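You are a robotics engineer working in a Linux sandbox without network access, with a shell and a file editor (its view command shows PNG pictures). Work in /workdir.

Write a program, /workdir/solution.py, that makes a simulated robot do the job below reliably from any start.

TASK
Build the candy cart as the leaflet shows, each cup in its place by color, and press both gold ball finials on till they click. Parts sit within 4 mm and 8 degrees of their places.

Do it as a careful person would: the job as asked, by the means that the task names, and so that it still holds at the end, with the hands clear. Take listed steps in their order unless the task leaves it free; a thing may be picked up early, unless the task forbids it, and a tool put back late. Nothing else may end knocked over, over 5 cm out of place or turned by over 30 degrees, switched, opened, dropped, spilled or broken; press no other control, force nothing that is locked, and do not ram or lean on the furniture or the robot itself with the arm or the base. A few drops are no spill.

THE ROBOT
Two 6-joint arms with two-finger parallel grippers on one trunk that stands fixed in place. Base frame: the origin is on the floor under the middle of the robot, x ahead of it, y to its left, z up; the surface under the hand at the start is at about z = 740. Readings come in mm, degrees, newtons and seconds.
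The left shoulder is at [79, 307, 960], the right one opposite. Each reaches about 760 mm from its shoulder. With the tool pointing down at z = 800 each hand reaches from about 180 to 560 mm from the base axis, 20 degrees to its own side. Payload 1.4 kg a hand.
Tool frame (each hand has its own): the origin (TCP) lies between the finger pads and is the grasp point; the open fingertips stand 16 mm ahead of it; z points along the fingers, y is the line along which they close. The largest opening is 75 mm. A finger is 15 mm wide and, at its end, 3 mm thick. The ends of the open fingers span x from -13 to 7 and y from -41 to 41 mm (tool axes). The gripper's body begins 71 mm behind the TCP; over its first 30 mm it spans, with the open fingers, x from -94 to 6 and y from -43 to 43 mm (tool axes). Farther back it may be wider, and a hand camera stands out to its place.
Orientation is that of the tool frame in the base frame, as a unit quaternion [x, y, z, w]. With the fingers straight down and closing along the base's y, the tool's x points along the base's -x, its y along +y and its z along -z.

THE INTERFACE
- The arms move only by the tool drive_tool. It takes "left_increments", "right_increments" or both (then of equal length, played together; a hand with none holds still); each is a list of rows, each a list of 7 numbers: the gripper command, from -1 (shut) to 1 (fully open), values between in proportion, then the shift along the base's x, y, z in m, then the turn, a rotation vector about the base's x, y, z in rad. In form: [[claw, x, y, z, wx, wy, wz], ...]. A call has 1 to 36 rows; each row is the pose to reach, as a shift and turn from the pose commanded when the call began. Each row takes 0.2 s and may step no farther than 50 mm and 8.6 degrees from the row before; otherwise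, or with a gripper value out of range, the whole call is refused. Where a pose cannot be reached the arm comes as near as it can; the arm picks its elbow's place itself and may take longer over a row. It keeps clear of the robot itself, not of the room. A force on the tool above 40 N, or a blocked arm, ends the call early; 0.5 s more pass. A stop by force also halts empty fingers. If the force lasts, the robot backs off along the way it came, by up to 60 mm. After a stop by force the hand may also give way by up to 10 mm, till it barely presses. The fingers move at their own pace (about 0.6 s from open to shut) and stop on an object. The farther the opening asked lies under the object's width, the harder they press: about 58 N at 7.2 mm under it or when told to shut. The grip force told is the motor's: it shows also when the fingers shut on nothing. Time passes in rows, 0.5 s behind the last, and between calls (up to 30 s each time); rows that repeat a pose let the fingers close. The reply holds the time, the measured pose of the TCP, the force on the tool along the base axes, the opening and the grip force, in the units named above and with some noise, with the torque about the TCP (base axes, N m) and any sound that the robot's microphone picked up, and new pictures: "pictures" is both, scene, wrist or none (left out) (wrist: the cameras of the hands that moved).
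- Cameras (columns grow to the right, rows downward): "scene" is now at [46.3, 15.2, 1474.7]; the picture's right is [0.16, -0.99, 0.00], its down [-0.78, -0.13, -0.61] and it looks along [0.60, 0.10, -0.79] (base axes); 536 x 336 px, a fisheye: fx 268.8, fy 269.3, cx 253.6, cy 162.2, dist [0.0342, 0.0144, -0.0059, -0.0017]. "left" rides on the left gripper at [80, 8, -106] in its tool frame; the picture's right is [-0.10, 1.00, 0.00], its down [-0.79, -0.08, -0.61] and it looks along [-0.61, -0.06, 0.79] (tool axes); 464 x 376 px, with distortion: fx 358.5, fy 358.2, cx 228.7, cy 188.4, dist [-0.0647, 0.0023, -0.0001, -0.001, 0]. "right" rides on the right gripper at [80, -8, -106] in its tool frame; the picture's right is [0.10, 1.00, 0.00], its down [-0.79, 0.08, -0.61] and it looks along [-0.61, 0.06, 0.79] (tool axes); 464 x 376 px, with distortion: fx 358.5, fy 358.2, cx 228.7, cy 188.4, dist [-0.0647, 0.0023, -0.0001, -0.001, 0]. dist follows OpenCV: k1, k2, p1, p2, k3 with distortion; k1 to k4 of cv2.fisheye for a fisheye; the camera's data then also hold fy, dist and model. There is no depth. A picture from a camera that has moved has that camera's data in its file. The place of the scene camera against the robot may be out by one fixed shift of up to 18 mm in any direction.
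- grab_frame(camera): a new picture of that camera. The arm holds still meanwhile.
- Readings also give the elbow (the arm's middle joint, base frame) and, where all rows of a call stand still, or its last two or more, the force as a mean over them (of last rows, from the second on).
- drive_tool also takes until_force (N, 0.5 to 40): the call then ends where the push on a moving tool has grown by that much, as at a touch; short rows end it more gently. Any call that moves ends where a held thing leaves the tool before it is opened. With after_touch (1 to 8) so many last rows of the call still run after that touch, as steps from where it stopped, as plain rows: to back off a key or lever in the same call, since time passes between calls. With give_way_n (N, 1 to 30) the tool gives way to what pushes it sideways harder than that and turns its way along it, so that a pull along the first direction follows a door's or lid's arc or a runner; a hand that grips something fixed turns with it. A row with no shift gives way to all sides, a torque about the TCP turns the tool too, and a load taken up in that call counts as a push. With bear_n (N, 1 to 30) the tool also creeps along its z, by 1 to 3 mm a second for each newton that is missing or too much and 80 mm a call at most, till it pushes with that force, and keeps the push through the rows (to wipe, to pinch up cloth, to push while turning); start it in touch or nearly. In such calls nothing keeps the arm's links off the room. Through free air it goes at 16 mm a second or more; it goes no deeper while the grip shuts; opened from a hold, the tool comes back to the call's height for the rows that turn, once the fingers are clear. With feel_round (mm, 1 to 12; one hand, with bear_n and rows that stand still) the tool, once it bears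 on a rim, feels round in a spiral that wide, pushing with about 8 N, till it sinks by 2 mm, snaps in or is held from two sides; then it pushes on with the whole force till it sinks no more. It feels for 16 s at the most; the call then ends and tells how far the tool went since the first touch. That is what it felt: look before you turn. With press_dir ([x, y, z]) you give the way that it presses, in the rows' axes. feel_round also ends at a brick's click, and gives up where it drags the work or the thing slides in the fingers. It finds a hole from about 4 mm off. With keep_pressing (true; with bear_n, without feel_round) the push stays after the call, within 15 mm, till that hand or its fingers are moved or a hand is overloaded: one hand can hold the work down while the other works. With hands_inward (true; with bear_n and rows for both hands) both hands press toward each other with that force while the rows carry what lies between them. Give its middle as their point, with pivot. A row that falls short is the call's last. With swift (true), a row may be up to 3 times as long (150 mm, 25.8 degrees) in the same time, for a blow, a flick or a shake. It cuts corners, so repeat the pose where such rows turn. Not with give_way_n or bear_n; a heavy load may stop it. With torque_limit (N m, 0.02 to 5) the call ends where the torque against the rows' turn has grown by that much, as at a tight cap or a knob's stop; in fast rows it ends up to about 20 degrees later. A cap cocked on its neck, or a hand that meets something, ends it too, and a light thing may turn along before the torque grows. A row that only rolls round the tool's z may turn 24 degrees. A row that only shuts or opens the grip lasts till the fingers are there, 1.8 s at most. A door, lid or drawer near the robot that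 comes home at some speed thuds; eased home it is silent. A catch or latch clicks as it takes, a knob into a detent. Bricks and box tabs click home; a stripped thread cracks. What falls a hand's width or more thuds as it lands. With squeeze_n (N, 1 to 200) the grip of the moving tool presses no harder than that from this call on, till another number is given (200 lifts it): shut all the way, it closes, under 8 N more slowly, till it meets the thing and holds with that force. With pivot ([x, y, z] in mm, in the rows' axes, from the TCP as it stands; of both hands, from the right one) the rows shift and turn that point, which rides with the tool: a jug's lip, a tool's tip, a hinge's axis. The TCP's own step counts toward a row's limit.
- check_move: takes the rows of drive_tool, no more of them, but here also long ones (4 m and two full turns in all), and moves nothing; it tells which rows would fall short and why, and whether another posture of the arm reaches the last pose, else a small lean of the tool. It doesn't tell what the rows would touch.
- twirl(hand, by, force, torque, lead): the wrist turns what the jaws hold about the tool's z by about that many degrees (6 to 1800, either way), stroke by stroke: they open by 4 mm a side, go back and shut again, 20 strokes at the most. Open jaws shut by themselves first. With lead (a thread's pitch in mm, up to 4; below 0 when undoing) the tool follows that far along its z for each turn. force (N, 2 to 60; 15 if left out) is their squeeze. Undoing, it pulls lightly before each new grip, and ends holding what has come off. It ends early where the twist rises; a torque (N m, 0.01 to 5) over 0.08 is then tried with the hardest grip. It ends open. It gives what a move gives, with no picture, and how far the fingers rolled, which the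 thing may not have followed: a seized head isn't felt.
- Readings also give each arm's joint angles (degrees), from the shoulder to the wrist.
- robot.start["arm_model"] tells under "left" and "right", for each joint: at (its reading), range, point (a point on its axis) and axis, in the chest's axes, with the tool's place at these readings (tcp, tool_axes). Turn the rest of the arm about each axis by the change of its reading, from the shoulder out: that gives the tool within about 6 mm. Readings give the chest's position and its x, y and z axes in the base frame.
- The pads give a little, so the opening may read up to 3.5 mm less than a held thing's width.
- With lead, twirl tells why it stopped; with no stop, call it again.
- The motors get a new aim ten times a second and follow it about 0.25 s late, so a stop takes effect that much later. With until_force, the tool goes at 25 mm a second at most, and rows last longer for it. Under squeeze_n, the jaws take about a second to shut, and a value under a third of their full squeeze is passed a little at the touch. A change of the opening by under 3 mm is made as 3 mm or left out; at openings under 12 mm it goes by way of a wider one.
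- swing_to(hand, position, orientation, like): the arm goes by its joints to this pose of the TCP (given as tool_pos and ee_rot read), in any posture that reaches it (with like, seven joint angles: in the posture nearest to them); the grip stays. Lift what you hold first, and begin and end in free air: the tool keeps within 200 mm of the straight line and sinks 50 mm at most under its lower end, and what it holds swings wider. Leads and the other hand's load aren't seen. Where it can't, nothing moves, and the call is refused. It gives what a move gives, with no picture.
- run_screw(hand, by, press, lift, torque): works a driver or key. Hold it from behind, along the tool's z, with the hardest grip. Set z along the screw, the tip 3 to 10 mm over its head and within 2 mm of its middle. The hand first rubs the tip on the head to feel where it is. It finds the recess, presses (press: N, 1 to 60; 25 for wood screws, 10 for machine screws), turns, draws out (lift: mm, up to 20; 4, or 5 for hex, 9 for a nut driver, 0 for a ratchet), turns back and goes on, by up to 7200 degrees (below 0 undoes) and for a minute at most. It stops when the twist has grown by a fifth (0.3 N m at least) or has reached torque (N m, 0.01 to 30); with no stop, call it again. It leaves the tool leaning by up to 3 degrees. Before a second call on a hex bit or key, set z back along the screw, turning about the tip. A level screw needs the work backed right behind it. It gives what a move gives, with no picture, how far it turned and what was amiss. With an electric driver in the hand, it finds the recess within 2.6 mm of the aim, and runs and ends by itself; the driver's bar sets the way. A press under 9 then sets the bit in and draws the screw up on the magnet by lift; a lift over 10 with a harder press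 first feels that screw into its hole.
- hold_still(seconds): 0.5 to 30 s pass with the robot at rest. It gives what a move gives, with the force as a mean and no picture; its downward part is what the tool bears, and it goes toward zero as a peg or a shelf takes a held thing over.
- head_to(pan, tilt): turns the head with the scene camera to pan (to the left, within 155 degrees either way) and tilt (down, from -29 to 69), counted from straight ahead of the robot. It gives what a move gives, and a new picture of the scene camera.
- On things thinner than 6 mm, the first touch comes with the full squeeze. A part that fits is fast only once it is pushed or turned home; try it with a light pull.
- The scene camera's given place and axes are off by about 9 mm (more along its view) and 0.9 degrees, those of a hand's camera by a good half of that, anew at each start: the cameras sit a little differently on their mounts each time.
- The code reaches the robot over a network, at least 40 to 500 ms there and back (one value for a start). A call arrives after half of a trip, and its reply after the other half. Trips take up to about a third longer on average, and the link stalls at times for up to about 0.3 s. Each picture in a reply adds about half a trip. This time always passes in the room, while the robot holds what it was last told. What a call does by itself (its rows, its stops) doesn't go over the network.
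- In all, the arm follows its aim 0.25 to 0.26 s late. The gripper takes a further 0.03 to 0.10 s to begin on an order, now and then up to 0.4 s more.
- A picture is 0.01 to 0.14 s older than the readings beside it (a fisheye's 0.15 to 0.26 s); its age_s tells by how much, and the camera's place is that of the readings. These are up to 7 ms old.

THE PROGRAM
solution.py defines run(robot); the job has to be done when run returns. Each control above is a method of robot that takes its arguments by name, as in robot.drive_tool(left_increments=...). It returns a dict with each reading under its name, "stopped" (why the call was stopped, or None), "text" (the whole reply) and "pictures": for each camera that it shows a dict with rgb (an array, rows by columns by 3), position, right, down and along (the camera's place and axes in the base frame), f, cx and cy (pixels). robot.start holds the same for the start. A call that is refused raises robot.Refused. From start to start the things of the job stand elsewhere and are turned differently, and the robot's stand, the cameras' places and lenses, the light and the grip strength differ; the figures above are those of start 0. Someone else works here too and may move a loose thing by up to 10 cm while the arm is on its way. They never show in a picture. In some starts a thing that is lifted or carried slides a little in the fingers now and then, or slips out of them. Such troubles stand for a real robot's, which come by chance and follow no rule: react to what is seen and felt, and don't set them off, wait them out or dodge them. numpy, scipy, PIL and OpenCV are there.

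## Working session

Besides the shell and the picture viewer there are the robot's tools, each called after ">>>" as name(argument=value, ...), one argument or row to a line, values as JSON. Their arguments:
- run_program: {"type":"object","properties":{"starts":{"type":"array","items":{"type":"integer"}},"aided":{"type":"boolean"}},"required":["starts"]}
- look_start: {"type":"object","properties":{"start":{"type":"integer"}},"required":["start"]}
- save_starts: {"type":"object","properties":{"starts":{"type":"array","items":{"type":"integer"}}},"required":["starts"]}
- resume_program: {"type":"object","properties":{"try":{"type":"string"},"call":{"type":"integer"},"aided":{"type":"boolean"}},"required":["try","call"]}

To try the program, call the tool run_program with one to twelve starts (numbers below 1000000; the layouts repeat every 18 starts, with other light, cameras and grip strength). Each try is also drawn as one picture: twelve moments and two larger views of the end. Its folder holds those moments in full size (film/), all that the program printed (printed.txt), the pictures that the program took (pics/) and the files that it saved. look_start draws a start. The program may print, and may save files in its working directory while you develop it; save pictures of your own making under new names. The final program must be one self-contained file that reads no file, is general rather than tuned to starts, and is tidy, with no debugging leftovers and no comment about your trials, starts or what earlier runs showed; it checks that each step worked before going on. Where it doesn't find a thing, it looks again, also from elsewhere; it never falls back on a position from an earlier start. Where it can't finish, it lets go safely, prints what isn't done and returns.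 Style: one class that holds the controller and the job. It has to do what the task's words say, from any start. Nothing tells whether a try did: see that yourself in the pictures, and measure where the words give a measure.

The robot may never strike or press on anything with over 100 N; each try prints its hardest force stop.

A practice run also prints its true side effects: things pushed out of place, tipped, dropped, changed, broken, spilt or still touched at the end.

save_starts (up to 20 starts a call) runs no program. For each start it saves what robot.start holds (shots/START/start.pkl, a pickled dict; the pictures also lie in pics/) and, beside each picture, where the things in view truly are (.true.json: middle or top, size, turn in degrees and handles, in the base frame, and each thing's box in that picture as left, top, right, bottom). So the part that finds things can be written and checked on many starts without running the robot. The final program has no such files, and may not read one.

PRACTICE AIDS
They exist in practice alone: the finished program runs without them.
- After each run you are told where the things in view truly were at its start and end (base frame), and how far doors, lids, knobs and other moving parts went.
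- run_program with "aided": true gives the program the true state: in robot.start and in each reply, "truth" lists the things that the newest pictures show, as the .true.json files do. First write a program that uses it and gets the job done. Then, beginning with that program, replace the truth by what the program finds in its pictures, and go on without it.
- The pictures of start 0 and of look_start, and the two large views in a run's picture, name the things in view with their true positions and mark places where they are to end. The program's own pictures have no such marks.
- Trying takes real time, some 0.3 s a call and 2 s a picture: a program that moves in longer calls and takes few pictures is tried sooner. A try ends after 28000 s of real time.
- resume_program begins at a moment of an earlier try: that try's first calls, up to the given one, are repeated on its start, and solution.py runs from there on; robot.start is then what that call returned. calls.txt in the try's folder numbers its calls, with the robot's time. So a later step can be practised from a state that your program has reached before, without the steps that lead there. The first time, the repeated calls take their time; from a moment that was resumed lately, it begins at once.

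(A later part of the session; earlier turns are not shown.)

```bash
cd /workdir; cat src/q3_look.py
```

```text
    # ------------------------------------------------------------ looking

    def snap(self, camera):
        view = make_view(self.robot.grab_frame(camera=camera)["pictures"][camera])
        view.camera = (camera, "camera")
        if camera in HANDS:
            self.track(camera, view.frame @ inv(self.arms[camera].camera))
            view.valid[int(project(view, carry(self.where(camera, view.camera), SLIDER))[1]):] = False
        elif view.camera not in self.nodes or gap(view.frame, self.where(view.camera))[1] > 5:
            self.add(view.camera, None, view.frame, spread(9, 0.8))
        view.postures = {hand: arm.posture for hand, arm in self.arms.items()}
        return view

    def recall(self, views):
        """Goes through earlier pictures, with the arms as they stood for each."""
        now = {hand: arm.posture for hand, arm in self.arms.items()}
        for view in [*views, None]:
            for hand, posture in (view.postures if view else now).items():
                self.track(hand, chain(self.arms[hand].mounts, posture)[0, 6])
            if view:
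                yield view

    def family(self, name):
        """A thing and all things that go with it."""
        return [name] + [member for other in self.things() if self.nodes[other].parent == name for member in self.family(other)]

    def bodies(self, names, reference):
        bodies = []
        for name in names:
            frame = self.where(name, reference)
            if name in HANDS:
                bodies += [(FINGERS[side], frame @ shift(y=side * self.arms[name].width / 2)) for side in FINGERS]
            else:
                bodies.append((self.nodes[name].kind.mesh, frame))
        return bodies

    def shape(self, name):
        return GRIPPER if name in HANDS else self.nodes[name].kind

    def in_view(self, view, name):
        shape = self.shape(name)
        centre = carry(self.where(name, view.camera), shape.middle)
        return (np.abs(centre[:2]) < centre[2] * view.size / (2 * view.f) + 1.3 * shape.radius).all()

    def scenery(self, view, skip=()):
        """A drawing of what the picture should show, without the skipped things. The arms only hide what is behind them."""
        names = [name for name in (*self.things(), *HANDS) if name not in skip and self.in_view(view, name)]
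        drawn = render(view, self.bodies(names, view.camera))
        drawn.names = [name for name in names for _ in range(2 if name in HANDS else 1)]
        for hand in HANDS:
            for point, radius in self.balls(hand):
                point = carry(inv(self.where(view.camera)), point)
                if radius and point[2] > radius + 15:
                    disc = np.zeros(view.valid.shape, np.uint8)
                    cv2.circle(disc, project(view, point).astype(int).tolist(), int(view.f * radius / point[2]), 1, -1)
                    np.maximum(drawn.near, disc / np.float32(point[2] - radius / 2), out=drawn.near)
        return drawn

    def match(self, view, name, slack=0.0):
        """Fits a thing to a picture. `slack` is doubt to be added for the try."""
        shape, guess = self.shape(name), self.where(name, view.camera)
        centre = carry(guess, shape.middle)
        ray, pixel = guess[:3, :3].T @ unit(centre), norm(centre) / view.f
        size = min(shape.radius, 120) / pixel
        noise = spread(np.hypot(shape.rough, 0.25 * pixel), np.degrees((0.3 + shape.rough / pixel / 2) / size))
        breadth = min(1.5 * norm(np.cross(shape.hull - shape.middle, ray)) / np.sqrt(len(shape.hull)), 120) / pixel
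        same_sight = 3 if self.nodes[name].parent == view.camera[0] else 1
        noise[:3, :3] += np.outer(ray, ray) * (same_sight * np.hypot(0.5, shape.rough / pixel / 2) * norm(centre) / breadth) ** 2
        cov = self.doubt(name, view.camera) + noise + slack
        search = min(2.5 * np.sqrt(np.trace(cov[:3, :3]) - ray @ cov[:3, :3] @ ray) / pixel, 60)
        twists = [cov[:, 3:] @ axis / np.sqrt(axis @ cov[3:, 3:] @ axis) for axis in (ray, guess[0, :3])]
        names = self.family(name) if search > 8 and name not in HANDS else [name]
        parts, behind = self.bodies(names, name), self.scenery(view, names)
        starts = [guess] + [moved(guess, k * twist) for twist in twists if norm(twist[3:]) * size > 4 for k in (-1.2, 1.2)]
        result = max((fit(view, parts, guess, cov, behind, search * (search > 2.5), start) for start in starts), key=merit)
        if search > 8 and result.count:
            result = fit(view, parts, guess, cov, behind, 3, result.frame)
        result.noise, result.needed = noise, max(shape.needs, np.interp(search, (8, 30), (0.3, 0.42)))
        return result

    def observe(self, view, name, slack=None):
        """Takes in where a picture shows a thing. True: it was found; False: it is missing; None: the picture can't tell.
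        With `slack` it is also sought so much farther off, if it is missing or in a hand."""
        result = self.match(view, name)
        if result.count < 20:
            return None
        missing, held = merit(result) < result.needed, self.nodes[name].parent in HANDS
        if slack is not None and (missing or held):
            wide = self.match(view, name, slack)
            off = step_between(self.where(name, view.camera), wide.frame)
            slid = (merit(wide) - merit(result) - 0.04) * wide.count > 8 and off @ inv(self.doubt(name, view.camera) + wide.noise) @ off > 20
            if wide.count >= 20 and merit(wide) > wide.needed and (slid or not held):
                self.loosen(name, slack)
                result, missing = wide, False
        if not missing:
            self.correct(name, view.camera, result.frame, result.noise, result.cov)
        return not missing

    def shown(self, view):
        """The things that the picture should show, the largest first."""
        drawn = self.scenery(view)
        owners = np.searchsorted(drawn.firsts, drawn.face[drawn.face > 0], "right") - 1
        areas = np.bincount(owners, minlength=len(drawn.names))
        return [drawn.names[k] for k in np.argsort(-areas) if areas[k] > 60 and drawn.names[k] not in (*HANDS, "beam")]

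    def take_in(self, view, skip=()):
        """Takes in all that a picture shows, and notes what it lacks."""
        for name in self.shown(view):
            if name not in skip:
                self.tally(name, self.observe(view, name))
        return view

    def tally(self, name, seen):
        if seen is not None:
            (self.doubted.discard if seen else self.doubted.add)(name)
        return seen

    def rate(self, name, views):
        """The share of a thing's edges that pictures show where it is thought to be, and its fit to each picture."""
        fits = [(self.match(view, name), view) for view in self.recall(views) if self.in_view(view, name)]
        return sum(merit(result) * result.count for result, _ in fits) / (sum(result.count for result, _ in fits) + 3), fits

    def find(self, name, views, area=WORKPLACE, needed=0.38, fallen=False):
        """Searches pictures for a thing that lies on the table, or that has fallen and may lie anyhow.
        If no new place fits better than the old, that one is kept."""
        node, cov, names = self.nodes[name], self.cov.copy(), self.family(name)
        shape = node.kind
        sights = [make_sight(view, self.where(view.camera), self.scenery(view, names)) for view in self.recall(views)]
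        places = [(score, frame, False) for score, frame in tumble(sights, shape, area, self.table, self.random)] if fallen else []
        for rest in shape.rests:
            upright = [turned for turned in rest @ shape.turns @ inv(rest) if turned[2, 2] > 0.999]
            bodies = [(mesh, rest @ frame) for mesh, frame in self.bodies(names, name)]
            period = 360 / len(upright) if len(upright) < 3 else 1
            places += [(score, frame @ rest, True) for score, frame in sweep(sights, bodies, shape.radius, period, area)]
        before, tried = self.rate(name, views)[0], []
        for score, frame, level in places:
            if score > max(0.15 if level else 0.04, 0.55 * max(other[0] for other in places if other[2] == level)):
                self.lay(name, frame, level=level)
                edges, fits = self.rate(name, views)
                usual = level and (fallen or frame[2, :3] @ shape.rests[0][2, :3] > 0.99)
                tried.append((edges - (0 if usual else 0.06 if fallen else 0.15), fits, score, frame, level))
        edges, fits, _, frame, level = max(tried, key=lambda place: place[0] + place[2] / 2 * (not fallen), default=[0] * 5)
        if edges < max(needed, before + 0.05):
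            self.nodes[name], self.cov = node, cov
            return before > 0.35
        self.lay(name, frame, 30, 20, level)
        self.seats.pop(name, None)
        fits.sort(key=lambda pair: -pair[0].count * (merit(pair[0]) - 0.3))
        for view in self.recall(view for _, view in fits):
            if view is fits[0][1]:
                self.correct(name, view.camera, fits[0][0].frame, fits[0][0].noise, fits[0][0].cov)
            else:
                self.observe(view, name)
        return True

    def flat_doubt(self, frame, mm, degrees):
        """The doubt of a thing at a frame that may have slid and turned on a level top."""
        level = adjoint(pose(rotation=frame[:3, :3].T))
        return level @ spread((mm, mm, 0.1), (0.05, 0.05, degrees)) @ level.T

    def lay(self, name, frame, mm=4, degrees=4, level=True):
        """Takes a thing to lie loose at about this frame: level on the table, or anyhow."""
        shape = KINDS[name.split()[0]]
        self.add(name, None, frame, self.flat_doubt(frame, mm, degrees) if level else wobble(shape, 0.7 * mm, 1.5 * degrees), shape)

    def look(self, camera, *names):
        """Takes a picture in, the named things first. Returns what it tells of each of these."""
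        self.latest = self.snap(camera)
        seen = [self.tally(name, self.observe(self.latest, name, self.leeway(name))) for name in names]
        self.take_in(self.latest, [*names, *self.lost])
        return seen

    def leeway(self, name):
        """How far a thing may have slid unnoticed: in the fingers, on the table, or in its seat."""
        parent = self.nodes[name].parent
        if parent in HANDS:
            change = adjoint(self.where(parent, name))
            return change @ spread((4, 0.3, 4), (2, 8, 2)) @ change.T
        return spread(3, 4) if parent else self.flat_doubt(self.where(name), 8, 4)

    def recheck(self):
        """Searches for the loose things that the last pictures lacked. Tells whether one of them was found elsewhere."""
        names = [name for name in self.layout() if name in self.doubted and self.nodes[name].kind.grips and not self.nodes[name].parent]
        views, before = [self.latest, self.snap("scene")] if names else [], self.layout()
        for name in names:
            edges, fits = self.rate(name, views)
            if edges < self.nodes[name].kind.needs + 0.05 and sum(result.count for result, _ in fits) > 40:
                self.find(name, views, around(self.where(name)), 0.48)
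        self.doubted.clear()
        return any(gap(frame, self.where(name))[0] > 10 for name, frame in before.items() if name in names)

    def stance(self, hand, swing, reach, height, tilt, lean=0, roll=0):
        """A tool frame, given from the arm's foot and mirrored for the right arm."""
        side = 1 if hand == "left" else -1
        return (shift(*self.arms[hand].foot[:2]) @ turn(Z, -side * swing) @ shift(reach, 0, height)
                @ turn(X, side * lean) @ turn(Y, -tilt) @ DOWN @ turn(Z, side * roll))

    def park(self, hand):
        self.go(hand, self.stance(hand, *PARK))

    def scan(self):
        """Pictures of the whole table from both hands. Each search that fails shifts the viewpoints."""
        views = []
        for hand in HANDS:
            self.set_fingers(hand, 75)
            for stance in SURVEY[hand]:
                with contextlib.suppress(RuntimeError):
                    self.go(hand, self.stance(hand, *stance + self.random.normal(0, (5, 15, 0, 4, 3, 10)) * min(self.troubles, 1)))
                    views.append(self.snap(hand))
                    self.observe(views[-1], hand)
            self.park(hand)
        return views

    def survey(self):
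        """Looks over the table with all three cameras, and finds the kit."""
        for hand in HANDS:
            self.park(hand)
        self.note(self.robot.head_to(pan=0, tilt=55))
        views = [self.snap("scene")] + self.scan()
        for name in LARGE + SMALL:
            self.lay(name, AWAY)
        for name, (holder, frame) in PACKED.items():
            self.add(name, holder, frame, spread(0.7, (1, 13 if "wheel" in name else 0.5, 0.5)), KINDS[name.split()[0]])
        for name in LARGE:
            self.find(name, views[:1])
        for view in self.recall(views[1:]):
            self.take_in(view)
        self.lost = {name: None for name in LARGE[1:] + SMALL if not self.find(name, views)}
        self.table = table_outline(make_sight(views[0], self.where(views[0].camera), self.scenery(views[0])))
        self.doubted.clear()

    def circle(self, point, distances, elevations, apart):
        """Pictures of a point from up to three sides that lie so many degrees apart."""
        views, taken = [], []
        for hand in sorted(HANDS, key=lambda hand: abs(self.arms[hand].foot[1] - point[1])):
            self.set_fingers(hand, 75)
            for _, azimuth, tool in self.viewpoints(hand, point, distances, elevations):
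                if len(views) < 3 and all(abs(wrap(azimuth - other)) > apart for other in taken):
                    taken.append(azimuth)
                    with contextlib.suppress(RuntimeError):
                        self.go(hand, tool)
                        views.append(self.take_in(self.snap(hand), self.lost))
            self.park(hand)
        return views

    def search(self, name):
        """Looks for a thing that isn't where it was thought to be: near there first, then all over the table."""
        last, needed = self.lost[name], 0.52 if self.nodes[name].parent else 0.38
        for hand in HANDS:
            self.park(hand)
        if "deck" not in self.lost and self.look("scene", "deck") == [False]:
            self.recheck()
        views = [self.take_in(self.snap("scene"), self.lost)]
        if last is not None:
            views += self.circle(np.r_[last[:2, 3], TABLE + 30], (260, 310), (50, 65), 50)
        if last is None or not (self.find_held(name, views) or self.find(name, views, around(last), needed, True)):
            views += [self.take_in(view, self.lost) for view in self.recall(self.scan())]
            self.expect(self.find(name, views, WORKPLACE, needed, True) or self.nodes[name].parent, f"the {name} is nowhere to be seen")
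        for place in LEAFLET.get(name.split()[0], ()):
            if np.less(np.abs(self.offset(name, place)), (place.depth, 5, 10)).all():
                self.hand_to(name, place.base)
        if name in NAMES["ball"] and not self.nodes[name].parent:
            self.find_hole(name, views)
        del self.lost[name]

    def find_hole(self, name, views):
        """Finds which way the hole of a loose ball faces. Its outline tells little, so it is looked at closely and every way is tried.
        Unless the pictures speak against it, the ball stands on its flat face."""
        shape, scores = KINDS["ball"], np.r_[3.0, np.zeros(len(ROLLS) - 1)]
        views = views + self.circle(carry(self.where(name), shape.middle) + 15 * Z, (180, 210, 240), (20, 30, 40), 70)
        for view in self.recall(views):
            if self.in_view(view, name) and self.observe(view, name, self.leeway(name)):
                frames, behind = inv(self.where(view.camera)) @ pose(carry(self.where(name), shape.middle)) @ ROLLS, self.scenery(view, [name])
                scores += [edge_count(view, (shape.mesh, frame), behind) for frame in frames]
        best = pose(carry(self.where(name), shape.middle)) @ ROLLS[scores.argmax()]
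        if best[:3, 2] @ self.where(name)[:3, 2] < 0.99:
            self.lay(name, best, level=False)
            for view in self.recall(views):
                self.observe(view, name)

    def find_held(self, name, views):
        """Looks for a part in the empty holders and seats that take its kind."""
        part, node, cov = name.split()[0], self.nodes[name], self.cov.copy()
        places = [(place.base, place.frame) for place in LEAFLET.get(part, ())]
        for base, frame in places + [PACKED[other] for other in NAMES.get(part, ()) if other in PACKED]:
            if all(gap(frame, self.where(other, base))[0] > 15 for other in NAMES[part] if other != name):
                self.add(name, base, frame, spread(2, (3, 13 if part == "wheel" else 3, 3)), node.kind)
                if self.rate(name, views)[0] > 0.48 and any([self.observe(view, name) for view in self.recall(views)]):
                    return True
        self.nodes[name], self.cov = node, cov
        return False
```

```bash
cd /workdir; cat src/q4_plan.py
```

```text
    # ------------------------------------------------------------ planning

    def outline(self, hand, postures, opening=None):
        """Balls that enclose an arm at these postures, and its gripper at an opening: their places and their radii."""
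        frames = chain(self.mounts(hand), postures)
        parts = [(carry_all(frames[:, link], place[None]), [radius]) for link, place, radius in self.arms[hand].balls]
        if opening is not None:
            places, radii = gripper_balls(round(opening))
            parts.append((carry_all(frames[:, 6], places), radii))
        return np.concatenate([points for points, _ in parts], 1), np.concatenate([radii for _, radii in parts])

    def balls(self, hand):
        points, radii = self.outline(hand, self.arms[hand].posture, self.arms[hand].width)
        return list(zip(points[0], radii))

    def layout(self):
        """The frames of all things that no hand holds."""
        held = [member for hand in HANDS for member in self.family(hand)]
        return {name: self.where(name) for name in self.things() if name not in held}

    def blocks(self, layout, skip=None):
        """The table, and the things of a layout but for one and what is fitted to it."""
        skipped = self.family(skip) if skip else ()
        return [FLOOR] + [(frame @ place, size) for name, frame in layout.items() if name not in skipped
                          for place, size in self.nodes[name].kind.blocks]

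    def options(self, hand, name, frame, out, layout, play):
        """The cost of each grip at each turn of a thing at a frame, where it is to be taken or left.
        It is higher where the hand would stand much as it stood at a mishap."""
        shape, blocks = self.nodes[name].kind, self.blocks(layout, name)
        stations = grip_stations(shape, frame, out)
        postures, room = self.postures(hand, stations)
        costs = penalty(room.reshape(stations.shape[:3]).min(2)) + [[grip.cost / 2] for grip in shape.grips]
        if name in NAMES["ball"] and frame[2, 3] > TABLE + 100:
            costs += softness(self.mounts(hand), postures[::5]).reshape(costs.shape)
        lifted, higher = clearance(carry(frame, shape.hull) + [[out], [out + 35 * Z]], 0, blocks[1:])
        costs += penalty(min(lifted, higher) - 2 if self.troubles < 2 else lifted + 3) / 4
        costs += crowding(shape, frame, stations, blocks, play, np.isfinite(costs))
        for tool in self.mishaps[hand]:
            apart = inv(tool) @ stations[:, :, 0]
            costs += 3 * np.exp(5 * np.einsum("...ii", apart) - 20) * (norm(apart[..., :3, 3], axis=2) < 60)
        good = np.isfinite(costs)
        postures = postures.reshape(*costs.shape, 5, 6)[good][:, ::2].reshape(-1, 6)
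        sights = np.linspace(carry(frame, [shape.middle]), (stations[good][:, 2] @ self.arms[hand].camera)[:, :3, 3], 20, axis=1)
        costs[good] += 2 * penalty(clearance(sights, 0, KINDS["beam"].blocks)) + 2 * (clearance(sights[:, 2:], 0, blocks) < 2)
        costs[good] += penalty(clearance(*self.outline(hand, postures), blocks).reshape(-1, 3).min(1))
        return costs

    def wide(self):
        """How much wider than a thing the fingers open to take it: less after troubles, since it may lie in a tight place."""
        return max(WIDE - 3 * self.troubles, 6)

    def lift(self, name, layout):
        """The way in which a thing comes free: out of its seat, or upward; aslant if it lies loose under the edge of something."""
        node, lifts = self.nodes[name], np.vstack([LIFT * Z, at_height(ring(10, count=8), LIFT)])
        for place in LEAFLET.get(name.split()[0], ()):
            if node.parent == place.base and self.offset(name, place)[1] < 5:
                return self.where(place.base)[:3, :3] @ place.out
        room = clearance(carry(layout[name], node.kind.hull) + lifts[:, None], 0, self.blocks(layout, name)[1:])
        return lifts[0 if node.parent or room[0] > 3 else room.argmax()]

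    def takes(self, name, layout):
        """The costs for each hand to take a thing, and the packed part that the other hand has to lift for that, if any."""
        near = [other for other in PACKED if other in layout and other not in (name, *self.seats) and gap(layout[other], layout[name])[0] < 100]
        for blocker in [None] + near:
            rest = {other: frame for other, frame in layout.items() if other != blocker}
            costs = {hand: self.options(hand, name, layout[name], self.lift(name, rest), rest, self.wide()) for hand in HANDS}
            for hand in HANDS if blocker else ():
                costs[hand] += self.options(OTHER[hand], blocker, layout[blocker], LIFT * Z, layout, self.wide()).min()
            if any(np.isfinite(cost).any() for cost in costs.values()):
                break
        return costs, blocker

    def make_way(self, hand, name, costs, number, blocker=None):
        """A way to hold a thing: by the grip of that number, at the turn that costs least."""
        shape = self.nodes[name].kind
        grip, taken = shape.grips[number], shape.turns[costs[number].argmin()]
        return SimpleNamespace(cost=costs[number].min(), hand=hand, name=name, number=number, grip=grip, taken=taken,
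                               hold=taken @ grip.frame, turned=SAME, swivels=shape.swivels, cameras=[hand], blocker=blocker)

    def best_way(self, name, goal, out, layout, hands=HANDS):
        """The best way to bring a thing to a goal in one grip."""
        (costs, blocker), ways = self.takes(name, layout), []
        for hand in hands:
            leave = self.options(hand, name, goal, out, layout, LOOSE) if np.isfinite(costs[hand]).any() else costs[hand]
            both = costs[hand] + leave.min(1, keepdims=True)
            ways.append(self.make_way(hand, name, both, both.min(1).argmin(), blocker))
            ways[-1].turned = self.nodes[name].kind.turns[leave[ways[-1].number].argmin()] @ inv(ways[-1].taken)
        return min(ways, key=lambda way: way.cost)

    def leaves(self, hand, name, place):
        """The cost of each grip at each turn for leaving a thing at a place."""
        base = self.where(place.base)
        return self.options(hand, name, base @ place.frame, base[:3, :3] @ place.out, self.layout(), LOOSE)

    def suits(self, way, place):
        """Tells whether a thing that is held this way can be left at a place, and turns the way for that."""
        costs = self.leaves(way.hand, way.name, place)[way.number]
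        way.turned = self.nodes[way.name].kind.turns[costs.argmin()] @ inv(way.taken)
        return np.isfinite(costs.min())

    def meeting(self, way, hold, onward):
        """The best way for the other hand to take a thing over, with the tool frame at which the giver has to offer it.
        `hold` is the giver's frame on the thing, and `onward` the cost of going on with each grip."""
        giver, taker, shape = way.hand, OTHER[way.hand], self.nodes[way.name].kind
        back, stations = shift(z=-way.grip.depth - HOVER), grip_stations(shape, SAME, 0 * Z)
        gripper = [(tool @ pose(place), [0, 0, 0, 0, max(radius, 2.5)]) for tool in (hold, hold @ back)
                   for place, radius in zip(*gripper_balls(round(min(way.grip.width + LOOSE, 75))))]
        costs = 2 * crowding(shape, SAME, stations, gripper, self.wide()) + onward[:, None]
        pairs = np.unravel_index(np.argsort(costs + self.random.random(costs.shape), axis=None)[:50], costs.shape)
        offers = np.array([self.stance(giver, *stance) for stance in self.random.uniform(*OFFERS, (1200, 6))])
        postures, room = self.postures(giver, np.stack([offers, offers @ back], 1))
        scene, good = self.blocks(self.layout(), way.name), room.reshape(-1, 2).min(1) > 8
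        offers, postures = offers[good], postures[::2][good]
        good = clearance(*self.outline(giver, postures, 75), scene) > 25
        good &= clearance(carry_all(offers @ inv(hold), shape.hull), 0, scene) > 25
        offers, postures = offers[good][:300], postures[good][:300]
        reaches, room = self.postures(taker, (offers @ inv(hold))[:, None, None] @ stations[pairs][:, :3:2])
        totals = costs[pairs] + 3 * penalty(room.reshape(len(offers), -1, 2).min(2) - 4) + offers[:, 2, 3:] / 100 - 9
        totals += 4 * (inland(self.table, offers[:, None, None, :3, 3]) < 30)
        for k, j in zip(*np.unravel_index(np.argsort(totals, axis=None)[:60], totals.shape)):
            points, radii = self.outline(giver, postures[k])
            arm = [(pose(point), [0, 0, 0, 0, radius]) for point, radius in zip(points[0], radii)]
            if clearance(*self.outline(taker, reaches.reshape(*totals.shape, 2, 6)[k, j], 75), scene + arm).min() > 25:
                chosen = np.full(costs.shape, np.inf)
                chosen[pairs[0][j], pairs[1][j]] = totals[k, j]
                return self.make_way(taker, way.name, chosen, pairs[0][j]), offers[k]
        return SimpleNamespace(cost=np.inf), None

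    def way_to(self, name, place, layout):
        base = layout.get(place.base, SAME)
        return self.best_way(name, base @ place.frame, base[:3, :3] @ place.out, layout)

    def effort(self, name, place, layout):
        """The cost of fitting a part, if need be by setting it down on the way."""
        cost, goal = self.way_to(name, place, layout).cost, layout[place.base] @ place.frame
        if np.isfinite(cost) or name in PACKED:
            return min(cost, DEAD_END)
        take = min(costs.min() for costs in self.takes(name, layout)[0].values())
        leave = min(self.options(hand, name, goal, place.out, layout, LOOSE).min() for hand in HANDS)
        return min(take + DETOUR + leave, DEAD_END)

    def pairing(self, names, seats, layout):
        """Shares like parts among their seats: the cost, and the pairs (name, seat) in their best order."""
        plans = []
        for order in itertools.permutations(names):
            cost, then = 0, dict(layout)
            for name, place in zip(order, seats):
                cost += self.effort(name, place, then)
                then[name] = then[place.base] @ place.frame
            plans.append((cost, list(zip(order, seats))))
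        return min(plans, key=lambda plan: plan[0])

    def site_costs(self, sites, part, names, seats, cart, layout):
        """What a step of the leaflet would cost in reach, with the deck at each of the sites."""
        shape, table = KINDS[part], np.full((len(sites), len(names), len(seats)), DEAD_END)
        takes = [self.takes(name, layout)[0] for name in names]
        cap = np.inf if part == "deck" or names[0] in PACKED else DETOUR
        takes = {hand: np.minimum([take[hand].min(1) for take in takes], cap) for hand in HANDS}
        for k, place in enumerate(seats):
            frame = cart.get(place.base, STANDING) @ place.frame
            stations = grip_stations(shape, frame, place.out)
            snug = crowding(shape, frame, stations, self.blocks(cart), LOOSE)
            for hand, take in takes.items():
                grips, turns = np.nonzero(np.isfinite(snug) & np.isfinite(take).any(0)[:, None])
                if len(grips):
                    postures, room = self.postures(hand, sites[:, None, None] @ stations[grips, turns][:, 2::2])
                    costs = penalty(room.reshape(len(sites), -1, 2).min(2)) + snug[grips, turns]
                    if part == "ball":
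                        costs += softness(self.mounts(hand), postures[::2]).reshape(costs.shape)
                    table[:, :, k] = np.minimum(table[:, :, k], (costs[:, None] + take[:, grips]).min(2))
            cart[names[k]] = frame
        return np.minimum(np.einsum("kii->k", table), np.einsum("kii->k", table[:, ::-1]))

    def site_room(self, sites, layout):
        """What it would cost in room to stand the deck at each of the sites, by the time that each part is taken."""
        rims = [carry(place.frame @ pose(part * place.out), KINDS["wheel"].hull) for place in LEAFLET["wheel"] for part in (0, 0.5, 1)]
        bare, wheeled = KINDS["deck"].hull, np.vstack(rims[::3] + [KINDS["deck"].hull])
        swept, wheeled = [carry_all(sites @ STANDING, points[np.unique(np.round(points / 12), axis=0, return_index=True)[1]])
                          for points in (np.vstack(rims + [bare]), wheeled)]
        costs = 3 * penalty(clearance(swept, 0, self.blocks(layout, "deck")[1:]) - 5)
        costs += 3 * penalty(inland(self.table, carry_all(sites, np.array([(x, y, 0) for x in (-90, 90) for y in (-45, 45)]))) - 20)
        columns = [(shift(*layout[name][:2, 3], TABLE) @ turn(Z, heading(layout[name])) @ shift(z=100), [a, b, 100, radius, 0])
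                   for part, (a, b, radius) in ROOM.items() for name in NAMES[part] if name in layout]
        return costs + np.interp(clearance(wheeled, 0, columns), (0, 10, 30), (DEAD_END, 4, 0))

    def choose_site(self, layout):
        """The place for the deck from which the arms reach all seats best. None: where it stands."""
        here = shift(*layout["deck"][:2, 3]) @ turn(Z, heading(layout["deck"]))
        grid = itertools.product(range(270, 560, 20), range(-140, 200, 20), range(0, 360, 15))
        sites = np.array([here] + [shift(x, y) @ turn(Z, yaw) for x, y, yaw in grid])
        costs, cart = self.site_room(sites, layout), {}
        for part, names, seats in [("deck", ["deck"], [seat(SAME, LIFT)]), *self.steps_left()]:
            alive = np.flatnonzero(costs < costs.min() + 0.8 * DEAD_END)
            costs[np.setdiff1d(np.arange(len(sites)), alive)] = np.inf
            costs[alive] += self.site_costs(sites[alive], part, names, seats, cart, layout) * ((alive > 0) | (part != "deck"))
        tried = []
        while len(tried) < 16 and np.isfinite(costs.min()) and sum(cost < costs.min() + 8 for cost, _ in tried) < 2:
            site = sites[costs.argmin()]
            costs[(norm(sites[:, :3, 3] - site[:3, 3], axis=1) < 25) & (sites[:, :2, 0] @ site[:2, 0] > 0.9)] = np.inf
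            site = None if np.allclose(site, here) else site @ STANDING
            tried.append((self.rehearse(site, layout), site))
        return min(tried, key=lambda pair: pair[0], default=(0, None))[1]

    def rehearse(self, site, layout):
        """The cost of the rest of the job, with the deck first moved to a site."""
        cost, layout = 0, dict(layout)
        if site is not None:
            cost, layout["deck"] = self.best_way("deck", site, LIFT * Z, layout).cost + 2 * len(self.seats), site
        for _, names, seats in self.steps_left() if np.isfinite(cost) else ():
            more, pairs = self.pairing(names, seats, layout)
            layout.update({name: layout[place.base] @ place.frame for name, place in pairs})
            cost += more
        return cost

    def load(self, hand):
        """The thing in a hand, or None."""
        return next((name for name in self.things() if self.nodes[name].parent == hand), None)

    def arm_blocks(self, hand, puff):
        """An arm as blocks, taken to be thicker by `puff`."""
        return [(pose(point), [0, 0, 0, 0, radius + puff]) for k, (point, radius) in enumerate(self.balls(hand)) if radius or k % 7 == 0]

    def obstacles(self, hand, puff=10):
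        """All that an arm has to keep away from."""
        things = {name: self.where(name) for name in self.things() if name not in self.family(hand)}
        return self.blocks(things) + self.arm_blocks(OTHER[hand], puff)

    def viewpoints(self, hand, point, distances, elevations):
        """Tool frames from which the hand's camera has a free sight of a point, as (cost, azimuth, frame)."""
        sights = np.array(list(itertools.product(range(0, 360, 15), elevations, distances, (0, -40, 40))))
        cameras = np.array([pose(point) @ turn(Z, azimuth) @ turn(Y, down) @ shift(-far) @ turn(X, roll) for azimuth, down, far, roll in sights])
        tools = cameras @ turn(Y, -66) @ DOWN @ pose(-self.arms[hand].camera[:3, 3])
        postures, room = self.postures(hand, tools)
        costs, arm = penalty(room - 2) + np.abs(sights[:, 2:]) @ (0.005, 0.02), self.arm_blocks(OTHER[hand], 0)
        good = np.isfinite(costs)
        lines = np.linspace([point], cameras[good, :3, 3], 60, axis=1)
        costs[good] += 4 * penalty(self.margins(hand, postures[good], self.obstacles(hand, 25)) - 15)
        costs[good] += 8 * penalty(clearance(lines[:, 15::4], 0, arm)) + 5 * (clearance(lines[:, 2:], 0, self.blocks(self.layout())) < 0)
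        return [(costs[k], sights[k, 0], tools[k]) for k in np.argsort(costs) if np.isfinite(costs[k])]

    def margins(self, hand, postures, blocks):
        """How far an arm and its load keep from blocks, and its gripper from its upper arm, at these postures; a cup may not tip, either."""
        arm, name = self.arms[hand], self.load(hand)
        points, radii = self.outline(hand, postures, max(arm.opening, arm.width))
        body = np.flatnonzero(radii)[len(arm.balls):]
        own = norm(points[:, body, None] - points[:, None, :6], axis=3) - radii[body, None] - radii[:6]
        free = np.minimum(clearance(points, radii, blocks), own.min((1, 2)) - 8)
        if name:
            shape, frames = self.nodes[name].kind, chain(self.mounts(hand), postures)[:, 6] @ self.where(name, hand)
            free = np.minimum(free, clearance(carry_all(frames, shape.hull), 0, blocks))
            free[(frames[:, 2, 2] < np.cos(np.radians(shape.tips))) & self.ways[hand].upright] = -FAR
        return free

    def route(self, hand, goal, margin):
        """Postures that lead to a goal and keep a margin from everything, or None. If need be, they lead back the way the arm came."""
        arm, blocks = self.arms[hand], self.obstacles(hand)
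        line, vias = chain(self.mounts(hand), np.linspace(arm.posture, goal, 5))[:, 6], []
        for tool, up, back, tip in itertools.product(line, (0, 25, 60, 110, 170), (0, 60, 140), (0, 18, 40)):
            outward = unit([*(tool[:2, 3] - arm.foot[:2]), 0])
            vias.append(pose(tool[:3, 3] + up * Z - back * outward) @ turn(np.cross(outward, Z), tip) @ pose(rotation=tool[:3, :3]))
        vias += [shift(x, y, 10) @ tool for tool in line[::4] for x, y in ring(40, count=6)]
        vias, room = self.postures(hand, vias + list(line[::4] @ shift(z=-30)))
        vias, at_ends = np.vstack([vias[room > 2], arm.trail]), self.margins(hand, np.array([arm.posture, goal]), blocks)

        def clear(postures):
            away = norm(chain(self.mounts(hand), postures)[:, 6, None, :3, 3] - line[::4, :3, 3], axis=2)
            return self.margins(hand, postures, blocks) > np.minimum((np.minimum(at_ends, 12) - 2 + away / 5).min(1), margin)

        stops = np.vstack([arm.posture, goal, vias[clear(vias)]])
        lengths = norm((stops[:, None] - stops) * [1, 1, 1, 0.6, 0.5, 0.3], axis=2) + 5
        checked = set()
        while len(checked) < 400:
            before, path = dijkstra(lengths, indices=0, return_predecessors=True)[1], [1]
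            if before[1] < 0:
                break
            while path[0]:
                path.insert(0, before[path[0]])
            for a, b in zip(path, path[1:]):
                if (a, b) not in checked and not clear(np.array(self.divide(hand, stops[[a, b]], 12, 3))).all():
                    lengths[a, b] = lengths[b, a] = np.inf
                checked.add((a, b))
            if np.isfinite(lengths[path[:-1], path[1:]]).all():
                return stops[path[1:]]
        return None

    def go(self, hand, tool):
        """Takes the tool to a frame, round whatever is in the way."""
        arm, ((goal,), (room,)) = self.arms[hand], self.postures(hand, tool)
        for margin in (25, 12, 6) if room > 0 else ():
            path = self.route(hand, goal, margin)
            if path is not None:
                arm.trail = np.vstack([arm.trail, arm.posture, path])[-12:]
                self.expect(not self.follow(hand, np.repeat(path, 2, axis=0))["halted"], f"the {hand} arm was held up")
                return
        self.expect(False, f"the {hand} arm has no free way")
```

```bash
cd /workdir; cat src/q5_hand.py
```

```text
    # ------------------------------------------------------------ taking and leaving

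    def expect(self, condition, trouble):
        if not condition:
            raise RuntimeError(trouble)

    def spot(self, hand, name):
        """Looks at a thing that the hand is about to take."""
        if self.look(hand, name) == [False]:
            self.lost[name] = self.where(name)
        self.expect(name not in self.lost, f"the {name} isn't where it was")
        self.expect(not self.recheck(), f"something near the {name} has moved")
        return self.where(name)

    def take(self, way):
        """Grips a thing and lifts it free, or takes it over from the other hand."""
        hand, name, grip, node = way.hand, way.name, way.grip, self.nodes[way.name]
        giver = self.ways.get(node.parent)
        if way.blocker:
            self.take(self.best_way(way.blocker, self.where(way.blocker), LIFT * Z, self.layout(), [OTHER[hand]]))
        if not giver:
            self.make_room(hand)
        self.set_fingers(hand, grip.width + self.wide())
        self.go(hand, self.where(name) @ way.hold @ shift(z=-grip.depth - HOVER))
        self.loosen(name, self.flat_doubt(self.where(name), 0.5, 0.3))
        tool = self.spot(hand, name) @ way.hold
        self.glide(hand, tool @ shift(z=-grip.depth - 3), 6)
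        self.nudge(hand, tool @ shift(z=-grip.depth - 3), (0, 0, 8), tool[:3, 2], 1.2)
        tool = self.spot(hand, name) @ way.hold
        self.glide(hand, tool, 4, 0)
        self.nudge(hand, tool, (0, 0, 8), tool[:3, 2], 0.7)
        if grip.sink:
            self.glide(hand, tool @ shift(z=grip.sink + 0.5), 2, 0)
        self.set_fingers(hand, 0, node.kind.squeeze)
        if not self.holds(way):
            self.lost[name] = self.where(name)
            self.draw_back(way, self.wide())
        self.expect(name not in self.lost, f"the fingers missed the {name}")
        self.ways[hand], way.upright = way, self.where(name)[2, 2] > 0.97
        if giver:
            way.origin = giver.origin
            self.leave(giver, hand)
        else:
            lift = self.lift(name, self.layout())
            depth = min(LEAFLET[name.split()[0]][0].depth, 11) if node.parent else 0
            way.origin = seat(self.where(name, node.parent), depth, base=node.parent)
            self.hand_to(name, hand)
            self.loosen(name, spread(0.5, 0.8) + self.leeway(name) / 16)
            self.glide(hand, pose(lift) @ self.where(hand), 5)
        self.check_hold(way)
        self.centre(way)
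        self.look(hand, name)

    def holds(self, way):
        return max(way.grip.width - 4, 0.7) < self.arms[way.hand].width < way.grip.width + 2

    def check_hold(self, way):
        self.expect(self.holds(way), f"the {way.name} slipped out of the fingers")

    def centre(self, way):
        """Takes in that the fingers hold a thing between them, and flat if it has flat faces."""
        step = step_between(SAME, self.where(way.name, way.hand) @ way.hold)
        flat = self.nodes[way.name].kind.flat and not way.grip.sink
        frame = moved(SAME, step * [1, 0, 1, 1 - flat, 0, 1 - flat]) @ inv(way.hold)
        noise = spread((50, 0.15, 50), (0.3, way.swivels, 0.3) if flat else 30)
        self.correct(way.name, way.hand, frame, adjoint(way.hold) @ noise @ adjoint(way.hold).T)

    def aim(self, way, place, out=0.0, aside=SAME):
        """The tool frame that holds a thing so far out of its seat."""
        return self.where(place.base) @ pose(out * place.way) @ place.frame @ aside @ way.turned @ self.where(way.hand, way.name)

    def swing(self, way, place, start, size, phase):
        """Bears the thing lightly on what is before it, and swings it ever wider, so that it drops in as it passes the mouth."""
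        goals, hand = [], way.hand
        for part in np.linspace(0, 1, 33):
            across, along, twist = size * min(0.3 + 1.5 * part, 1) * np.sin(np.pi * part * np.array([8, 5, 3]) + phase * np.arange(3))
            aside = shift(0.5 * along, across) @ turn(Z, 0.35 * twist)
            if len(self.nodes[way.name].kind.turns) > 2:
                angle, radius = (1260 * part, 1.2 * size * part) if phase % 2 else (270 * part, across)
                aside = pose(carry(aligning(Z, place.way) @ turn(Z, angle + 57 * phase), radius * X))
            goals.append(self.aim(way, place, start - min(12 * part, 2.5), aside))
        push = -1.3 * self.where(place.base)[:3, :3] @ place.way
        self.glide(hand, goals, 10, 0, self.strain(hand, self.where(way.name, hand)[:3, 3], push))

    def advance(self, way, place, out):
        """Moves the thing straight on to so far out of its seat, and tells how far out its hindmost end has stayed."""
        self.glide(way.hand, self.aim(way, place, min(out, self.offset(way.name, place)[0] - 0.5)), 2.5, 0)
        if not place.way[2] or len(way.cameras) > 1:
            self.review(way, place, 3)
        slant = place.span * abs(place.way @ self.where(way.name, place.base)[:3, :3] @ place.length)
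        return self.offset(way.name, place)[0] + slant * (place.span > 20)

    def nearest_turn(self, name, place):
        """Of the turns that leave a thing unchanged, the one that brings it nearest to its seat's frame."""
        turns = self.nodes[name].kind.turns
        return turns[np.einsum("kij,ij->k", (self.where(name, place.base) @ turns)[:, :3, :3], place.frame[:3, :3]).argmax()]

    def offset(self, name, place):
        """How far a thing is out of its seat along its way in and across it, and by how many degrees it is turned."""
        frame = self.where(name, place.base) @ self.nearest_turn(name, place)
        miss, twist = frame[:3, 3] - place.frame[:3, 3], np.degrees(turn_vector(inv(place.frame) @ frame))
        return miss @ place.way, norm(np.cross(miss, place.way)), norm(twist * self.nodes[name].kind.shows)

    def anchor(self, name, place):
        """Takes in that a thing has gone into its seat, which leaves it little play."""
        noise = spread(0.5 + 1.5 * np.abs(place.way), 2 + 90 * (1 - self.nodes[name].kind.shows))
        if self.nodes[name].parent in HANDS:
            self.loosen(name, self.leeway(name) / 16)
        self.correct(name, place.base, place.frame @ inv(self.nearest_turn(name, place)), noise)

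    def sway(self, names, kept):
        """Takes in that the parts with tabs, and the canopy, can move only within the play of their seats."""
        for name in names:
            part = name.split()[0]
            if part in SWAY:
                place = LEAFLET[part][self.seats[name]]
                self.relax(name, place.frame @ inv(self.nearest_turn(name, place)), SWAY[part], kept)

    def review(self, way, place, slide):
        """Looks at the thing in the hand and at its base, after a touch that may have moved either."""
        self.check_hold(way)
        self.loosen("deck", self.flat_doubt(self.where("deck"), slide, slide / 2))
        self.loosen(way.name, spread(0.3, 0.5))
        self.sway(self.seats, 0.8)
        self.centre(way)
        for camera in way.cameras:
            self.look(camera, place.base, way.name)
        if way.name == "canopy" and place.base == "deck":
            a, b = sorted((carry(self.where(name, "deck"), (0, 0, 124)) for name in NAMES["upright"]), key=lambda dowel: dowel[0])
            place.frame = shift(*(a + b)[:2] / 2, place.frame[2, 3]) @ aligning(X, (b - a) * [1, 1, 0])
        return self.offset(way.name, place)

    def view_from_side(self, hand, frame, side=0, steep=False):
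        """Takes the hand to where it looks at a frame across its x axis, if it can; from the robot's left if `side` is 1."""
        def cost(view):
            across = np.cos(np.radians(view[1] - heading(frame)))
            return view[0] + 2 * across ** 2 + (-3 if steep else 2) * view[2][2, 2] ** 2 + side * np.sin(np.radians(view[1]))

        for _, _, tool in sorted(self.viewpoints(hand, frame[:3, 3], (240, 280, 330, 380), (10, 20, 30, 45, 60)), key=cost)[:3]:
            with contextlib.suppress(RuntimeError):
                self.go(hand, tool)
                return True
        return False

    def watch(self, way, place, side):
        """Brings the free hand to where it sees the seat from the side. The canopy is best seen together with the deck."""
        hand, high = OTHER[way.hand], way.name == "canopy"
        if not self.load(hand):
            self.set_fingers(hand, 75)
            mouth = self.where(place.base) @ pose(place.way * (-55 if high else place.depth + 5)) @ place.frame
            if self.view_from_side(hand, mouth, side, high and side >= 0):
                way.cameras = [way.hand, hand]

    def line_up(self, way, place):
        """Holds the thing just before the mouth of its seat."""
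        hand, out = way.hand, self.where(place.base)[:3, :3] @ place.way
        self.glide(hand, self.aim(way, place, place.depth + 3), 4)
        for _ in range(2):
            far = self.review(way, place, 0.5)[1] > 2
            self.nudge(hand, self.aim(way, place, place.depth + 2.2), self.where(way.name, hand)[:3, 3], out, place.play, place.span)
            if not far:
                break

    def push_home(self, way, place):
        """Pushes a thing into its seat, and jiggles it where it catches. Tells whether it is in far enough to be let go."""
        if any(self.advance(way, place, max(place.depth - deep, -2)) > place.depth - enough for deep, enough in ((4, 1.2), (9, 3))):
            return False
        if way.name in NAMES["ball"]:
            return self.review(way, place, 1.5)[1] < 3.5 and self.press(way, place)
        for size in (0, 0, 1.5, 1.5):
            out = self.offset(way.name, place)[0]
            if out > 1.2:
                if size:
                    self.swing(way, place, out, size, 0)
                self.advance(way, place, -2)
        out, aside, _ = self.review(way, place, 1.5)
        return out < max(2.2, 0.4 * place.depth * place.way[2]) and aside < 3.5

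    def insert(self, way, place):
        """Brings the thing in the hand into its seat. If it doesn't go in at once, the other hand's camera helps."""
        hand, name, place = way.hand, way.name, copy.copy(place)
        self.go(hand, self.aim(way, place, place.depth + 10))
        self.loosen(name, self.leeway(name) / 16)
        self.review(way, place, 0.5)
        if self.recheck():
            self.go(hand, self.aim(way, place, place.depth + 10))
        for attempt, size in enumerate(SWINGS):
            if attempt in (0 if name == "canopy" else 2, 6, 9):
                self.watch(way, place, {6: -2, 9: 2}.get(attempt, 0))
                self.review(way, place, 0.5)
            self.line_up(way, place)
            if size:
                self.swing(way, place, place.depth + 1.5, size, attempt)
            if self.push_home(way, place):
                return self.anchor(name, place)
            back, way.swivels = place.depth + 4 - self.offset(name, place)[0], 1.3 * way.swivels
            self.glide(hand, pose(back * self.where(place.base)[:3, :3] @ place.way) @ self.where(hand), 4, 0)
        self.expect(False, f"the {name} won't go in")

    def press(self, way, place):
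        """Presses the thing in the hand straight down, harder and harder, till it clicks.
        A command far beyond the tool counts as a blocked arm if a call ends there, so the hardest pushes ease off within their call."""
        hand, arm, self.heard = way.hand, self.arms[way.hand], ""
        point, start, rest = self.where(way.name, hand)[:3, 3], self.where(hand), arm.posture + arm.sag
        for force in range(3, 40, 3):
            slopes = self.slopes(hand, point)
            aim = rest - np.degrees(force * slopes[2] / STIFFNESS)
            rows = [*np.linspace(arm.aim, aim, 9)[1:], aim]
            if gap(*chain(arm.mounts, [aim, arm.posture])[:, 6])[0] > 85:
                rows += [aim, *np.linspace(aim, arm.aim, 7)[1:]]
            halted, now = self.send(hand, rows)["halted"], self.where(hand)
            if any(sound in self.heard for sound in ("snap", "click")):
                self.clicked.add(way.name)
            if halted or way.name in self.clicked or force > 5 and self.offset(way.name, place)[0] > 5.5:
                break
            miss = np.r_[(carry(start, point) - carry(now, point)) * [1, 1, 0], turn_vector(start @ inv(now))]
            rest = rest + 0.6 * np.degrees(np.linalg.solve(slopes, miss))
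        self.send(hand, np.linspace(arm.aim, arm.posture + arm.sag, 6)[1:])
        return way.name in self.clicked

    def draw_back(self, way, play):
        self.set_fingers(way.hand, way.grip.width + play)
        self.glide(way.hand, self.where(way.hand) @ shift(z=-way.grip.depth - HOVER), 5, 0)

    def leave(self, way, base):
        """Lets go of a thing, and draws the hand back."""
        self.follow(way.hand, [self.arms[way.hand].posture], learn=0)
        self.hand_to(way.name, base)
        del self.ways[way.hand]
        self.draw_back(way, LOOSE)
        self.loosen("deck", self.flat_doubt(self.where("deck"), 1, 0.5))
        self.loosen(way.name, wobble(self.nodes[way.name].kind, 1, self.nodes[way.name].kind.settles))

    def put(self, way, place):
        """Leaves the thing in the hand in a seat or on the table, and looks whether it stays there. A ball may roll, so it is searched for."""
        hand, name = way.hand, way.name
        self.make_room(hand)
        if place.base:
            self.insert(way, place)
        else:
            self.go(hand, self.aim(way, place, LIFT))
            self.check_hold(way)
            self.look(hand, name)
            self.glide(hand, self.aim(way, place, -1.5), 3, 0)
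        self.leave(way, place.base)
        if not place.base:
            self.lay(name, place.frame @ way.turned, 3, 2)
        seen = [self.look(camera, *filter(None, (place.base, name)))[-1] for camera in way.cameras]
        if not any(seen) or name in NAMES["ball"] and not place.base:
            self.lost[name] = self.where(name)

    def make_room(self, hand):
        other = OTHER[hand]
        if gap(self.where(other), self.stance(other, *PARK))[0] > 30:
            self.park(other)
```

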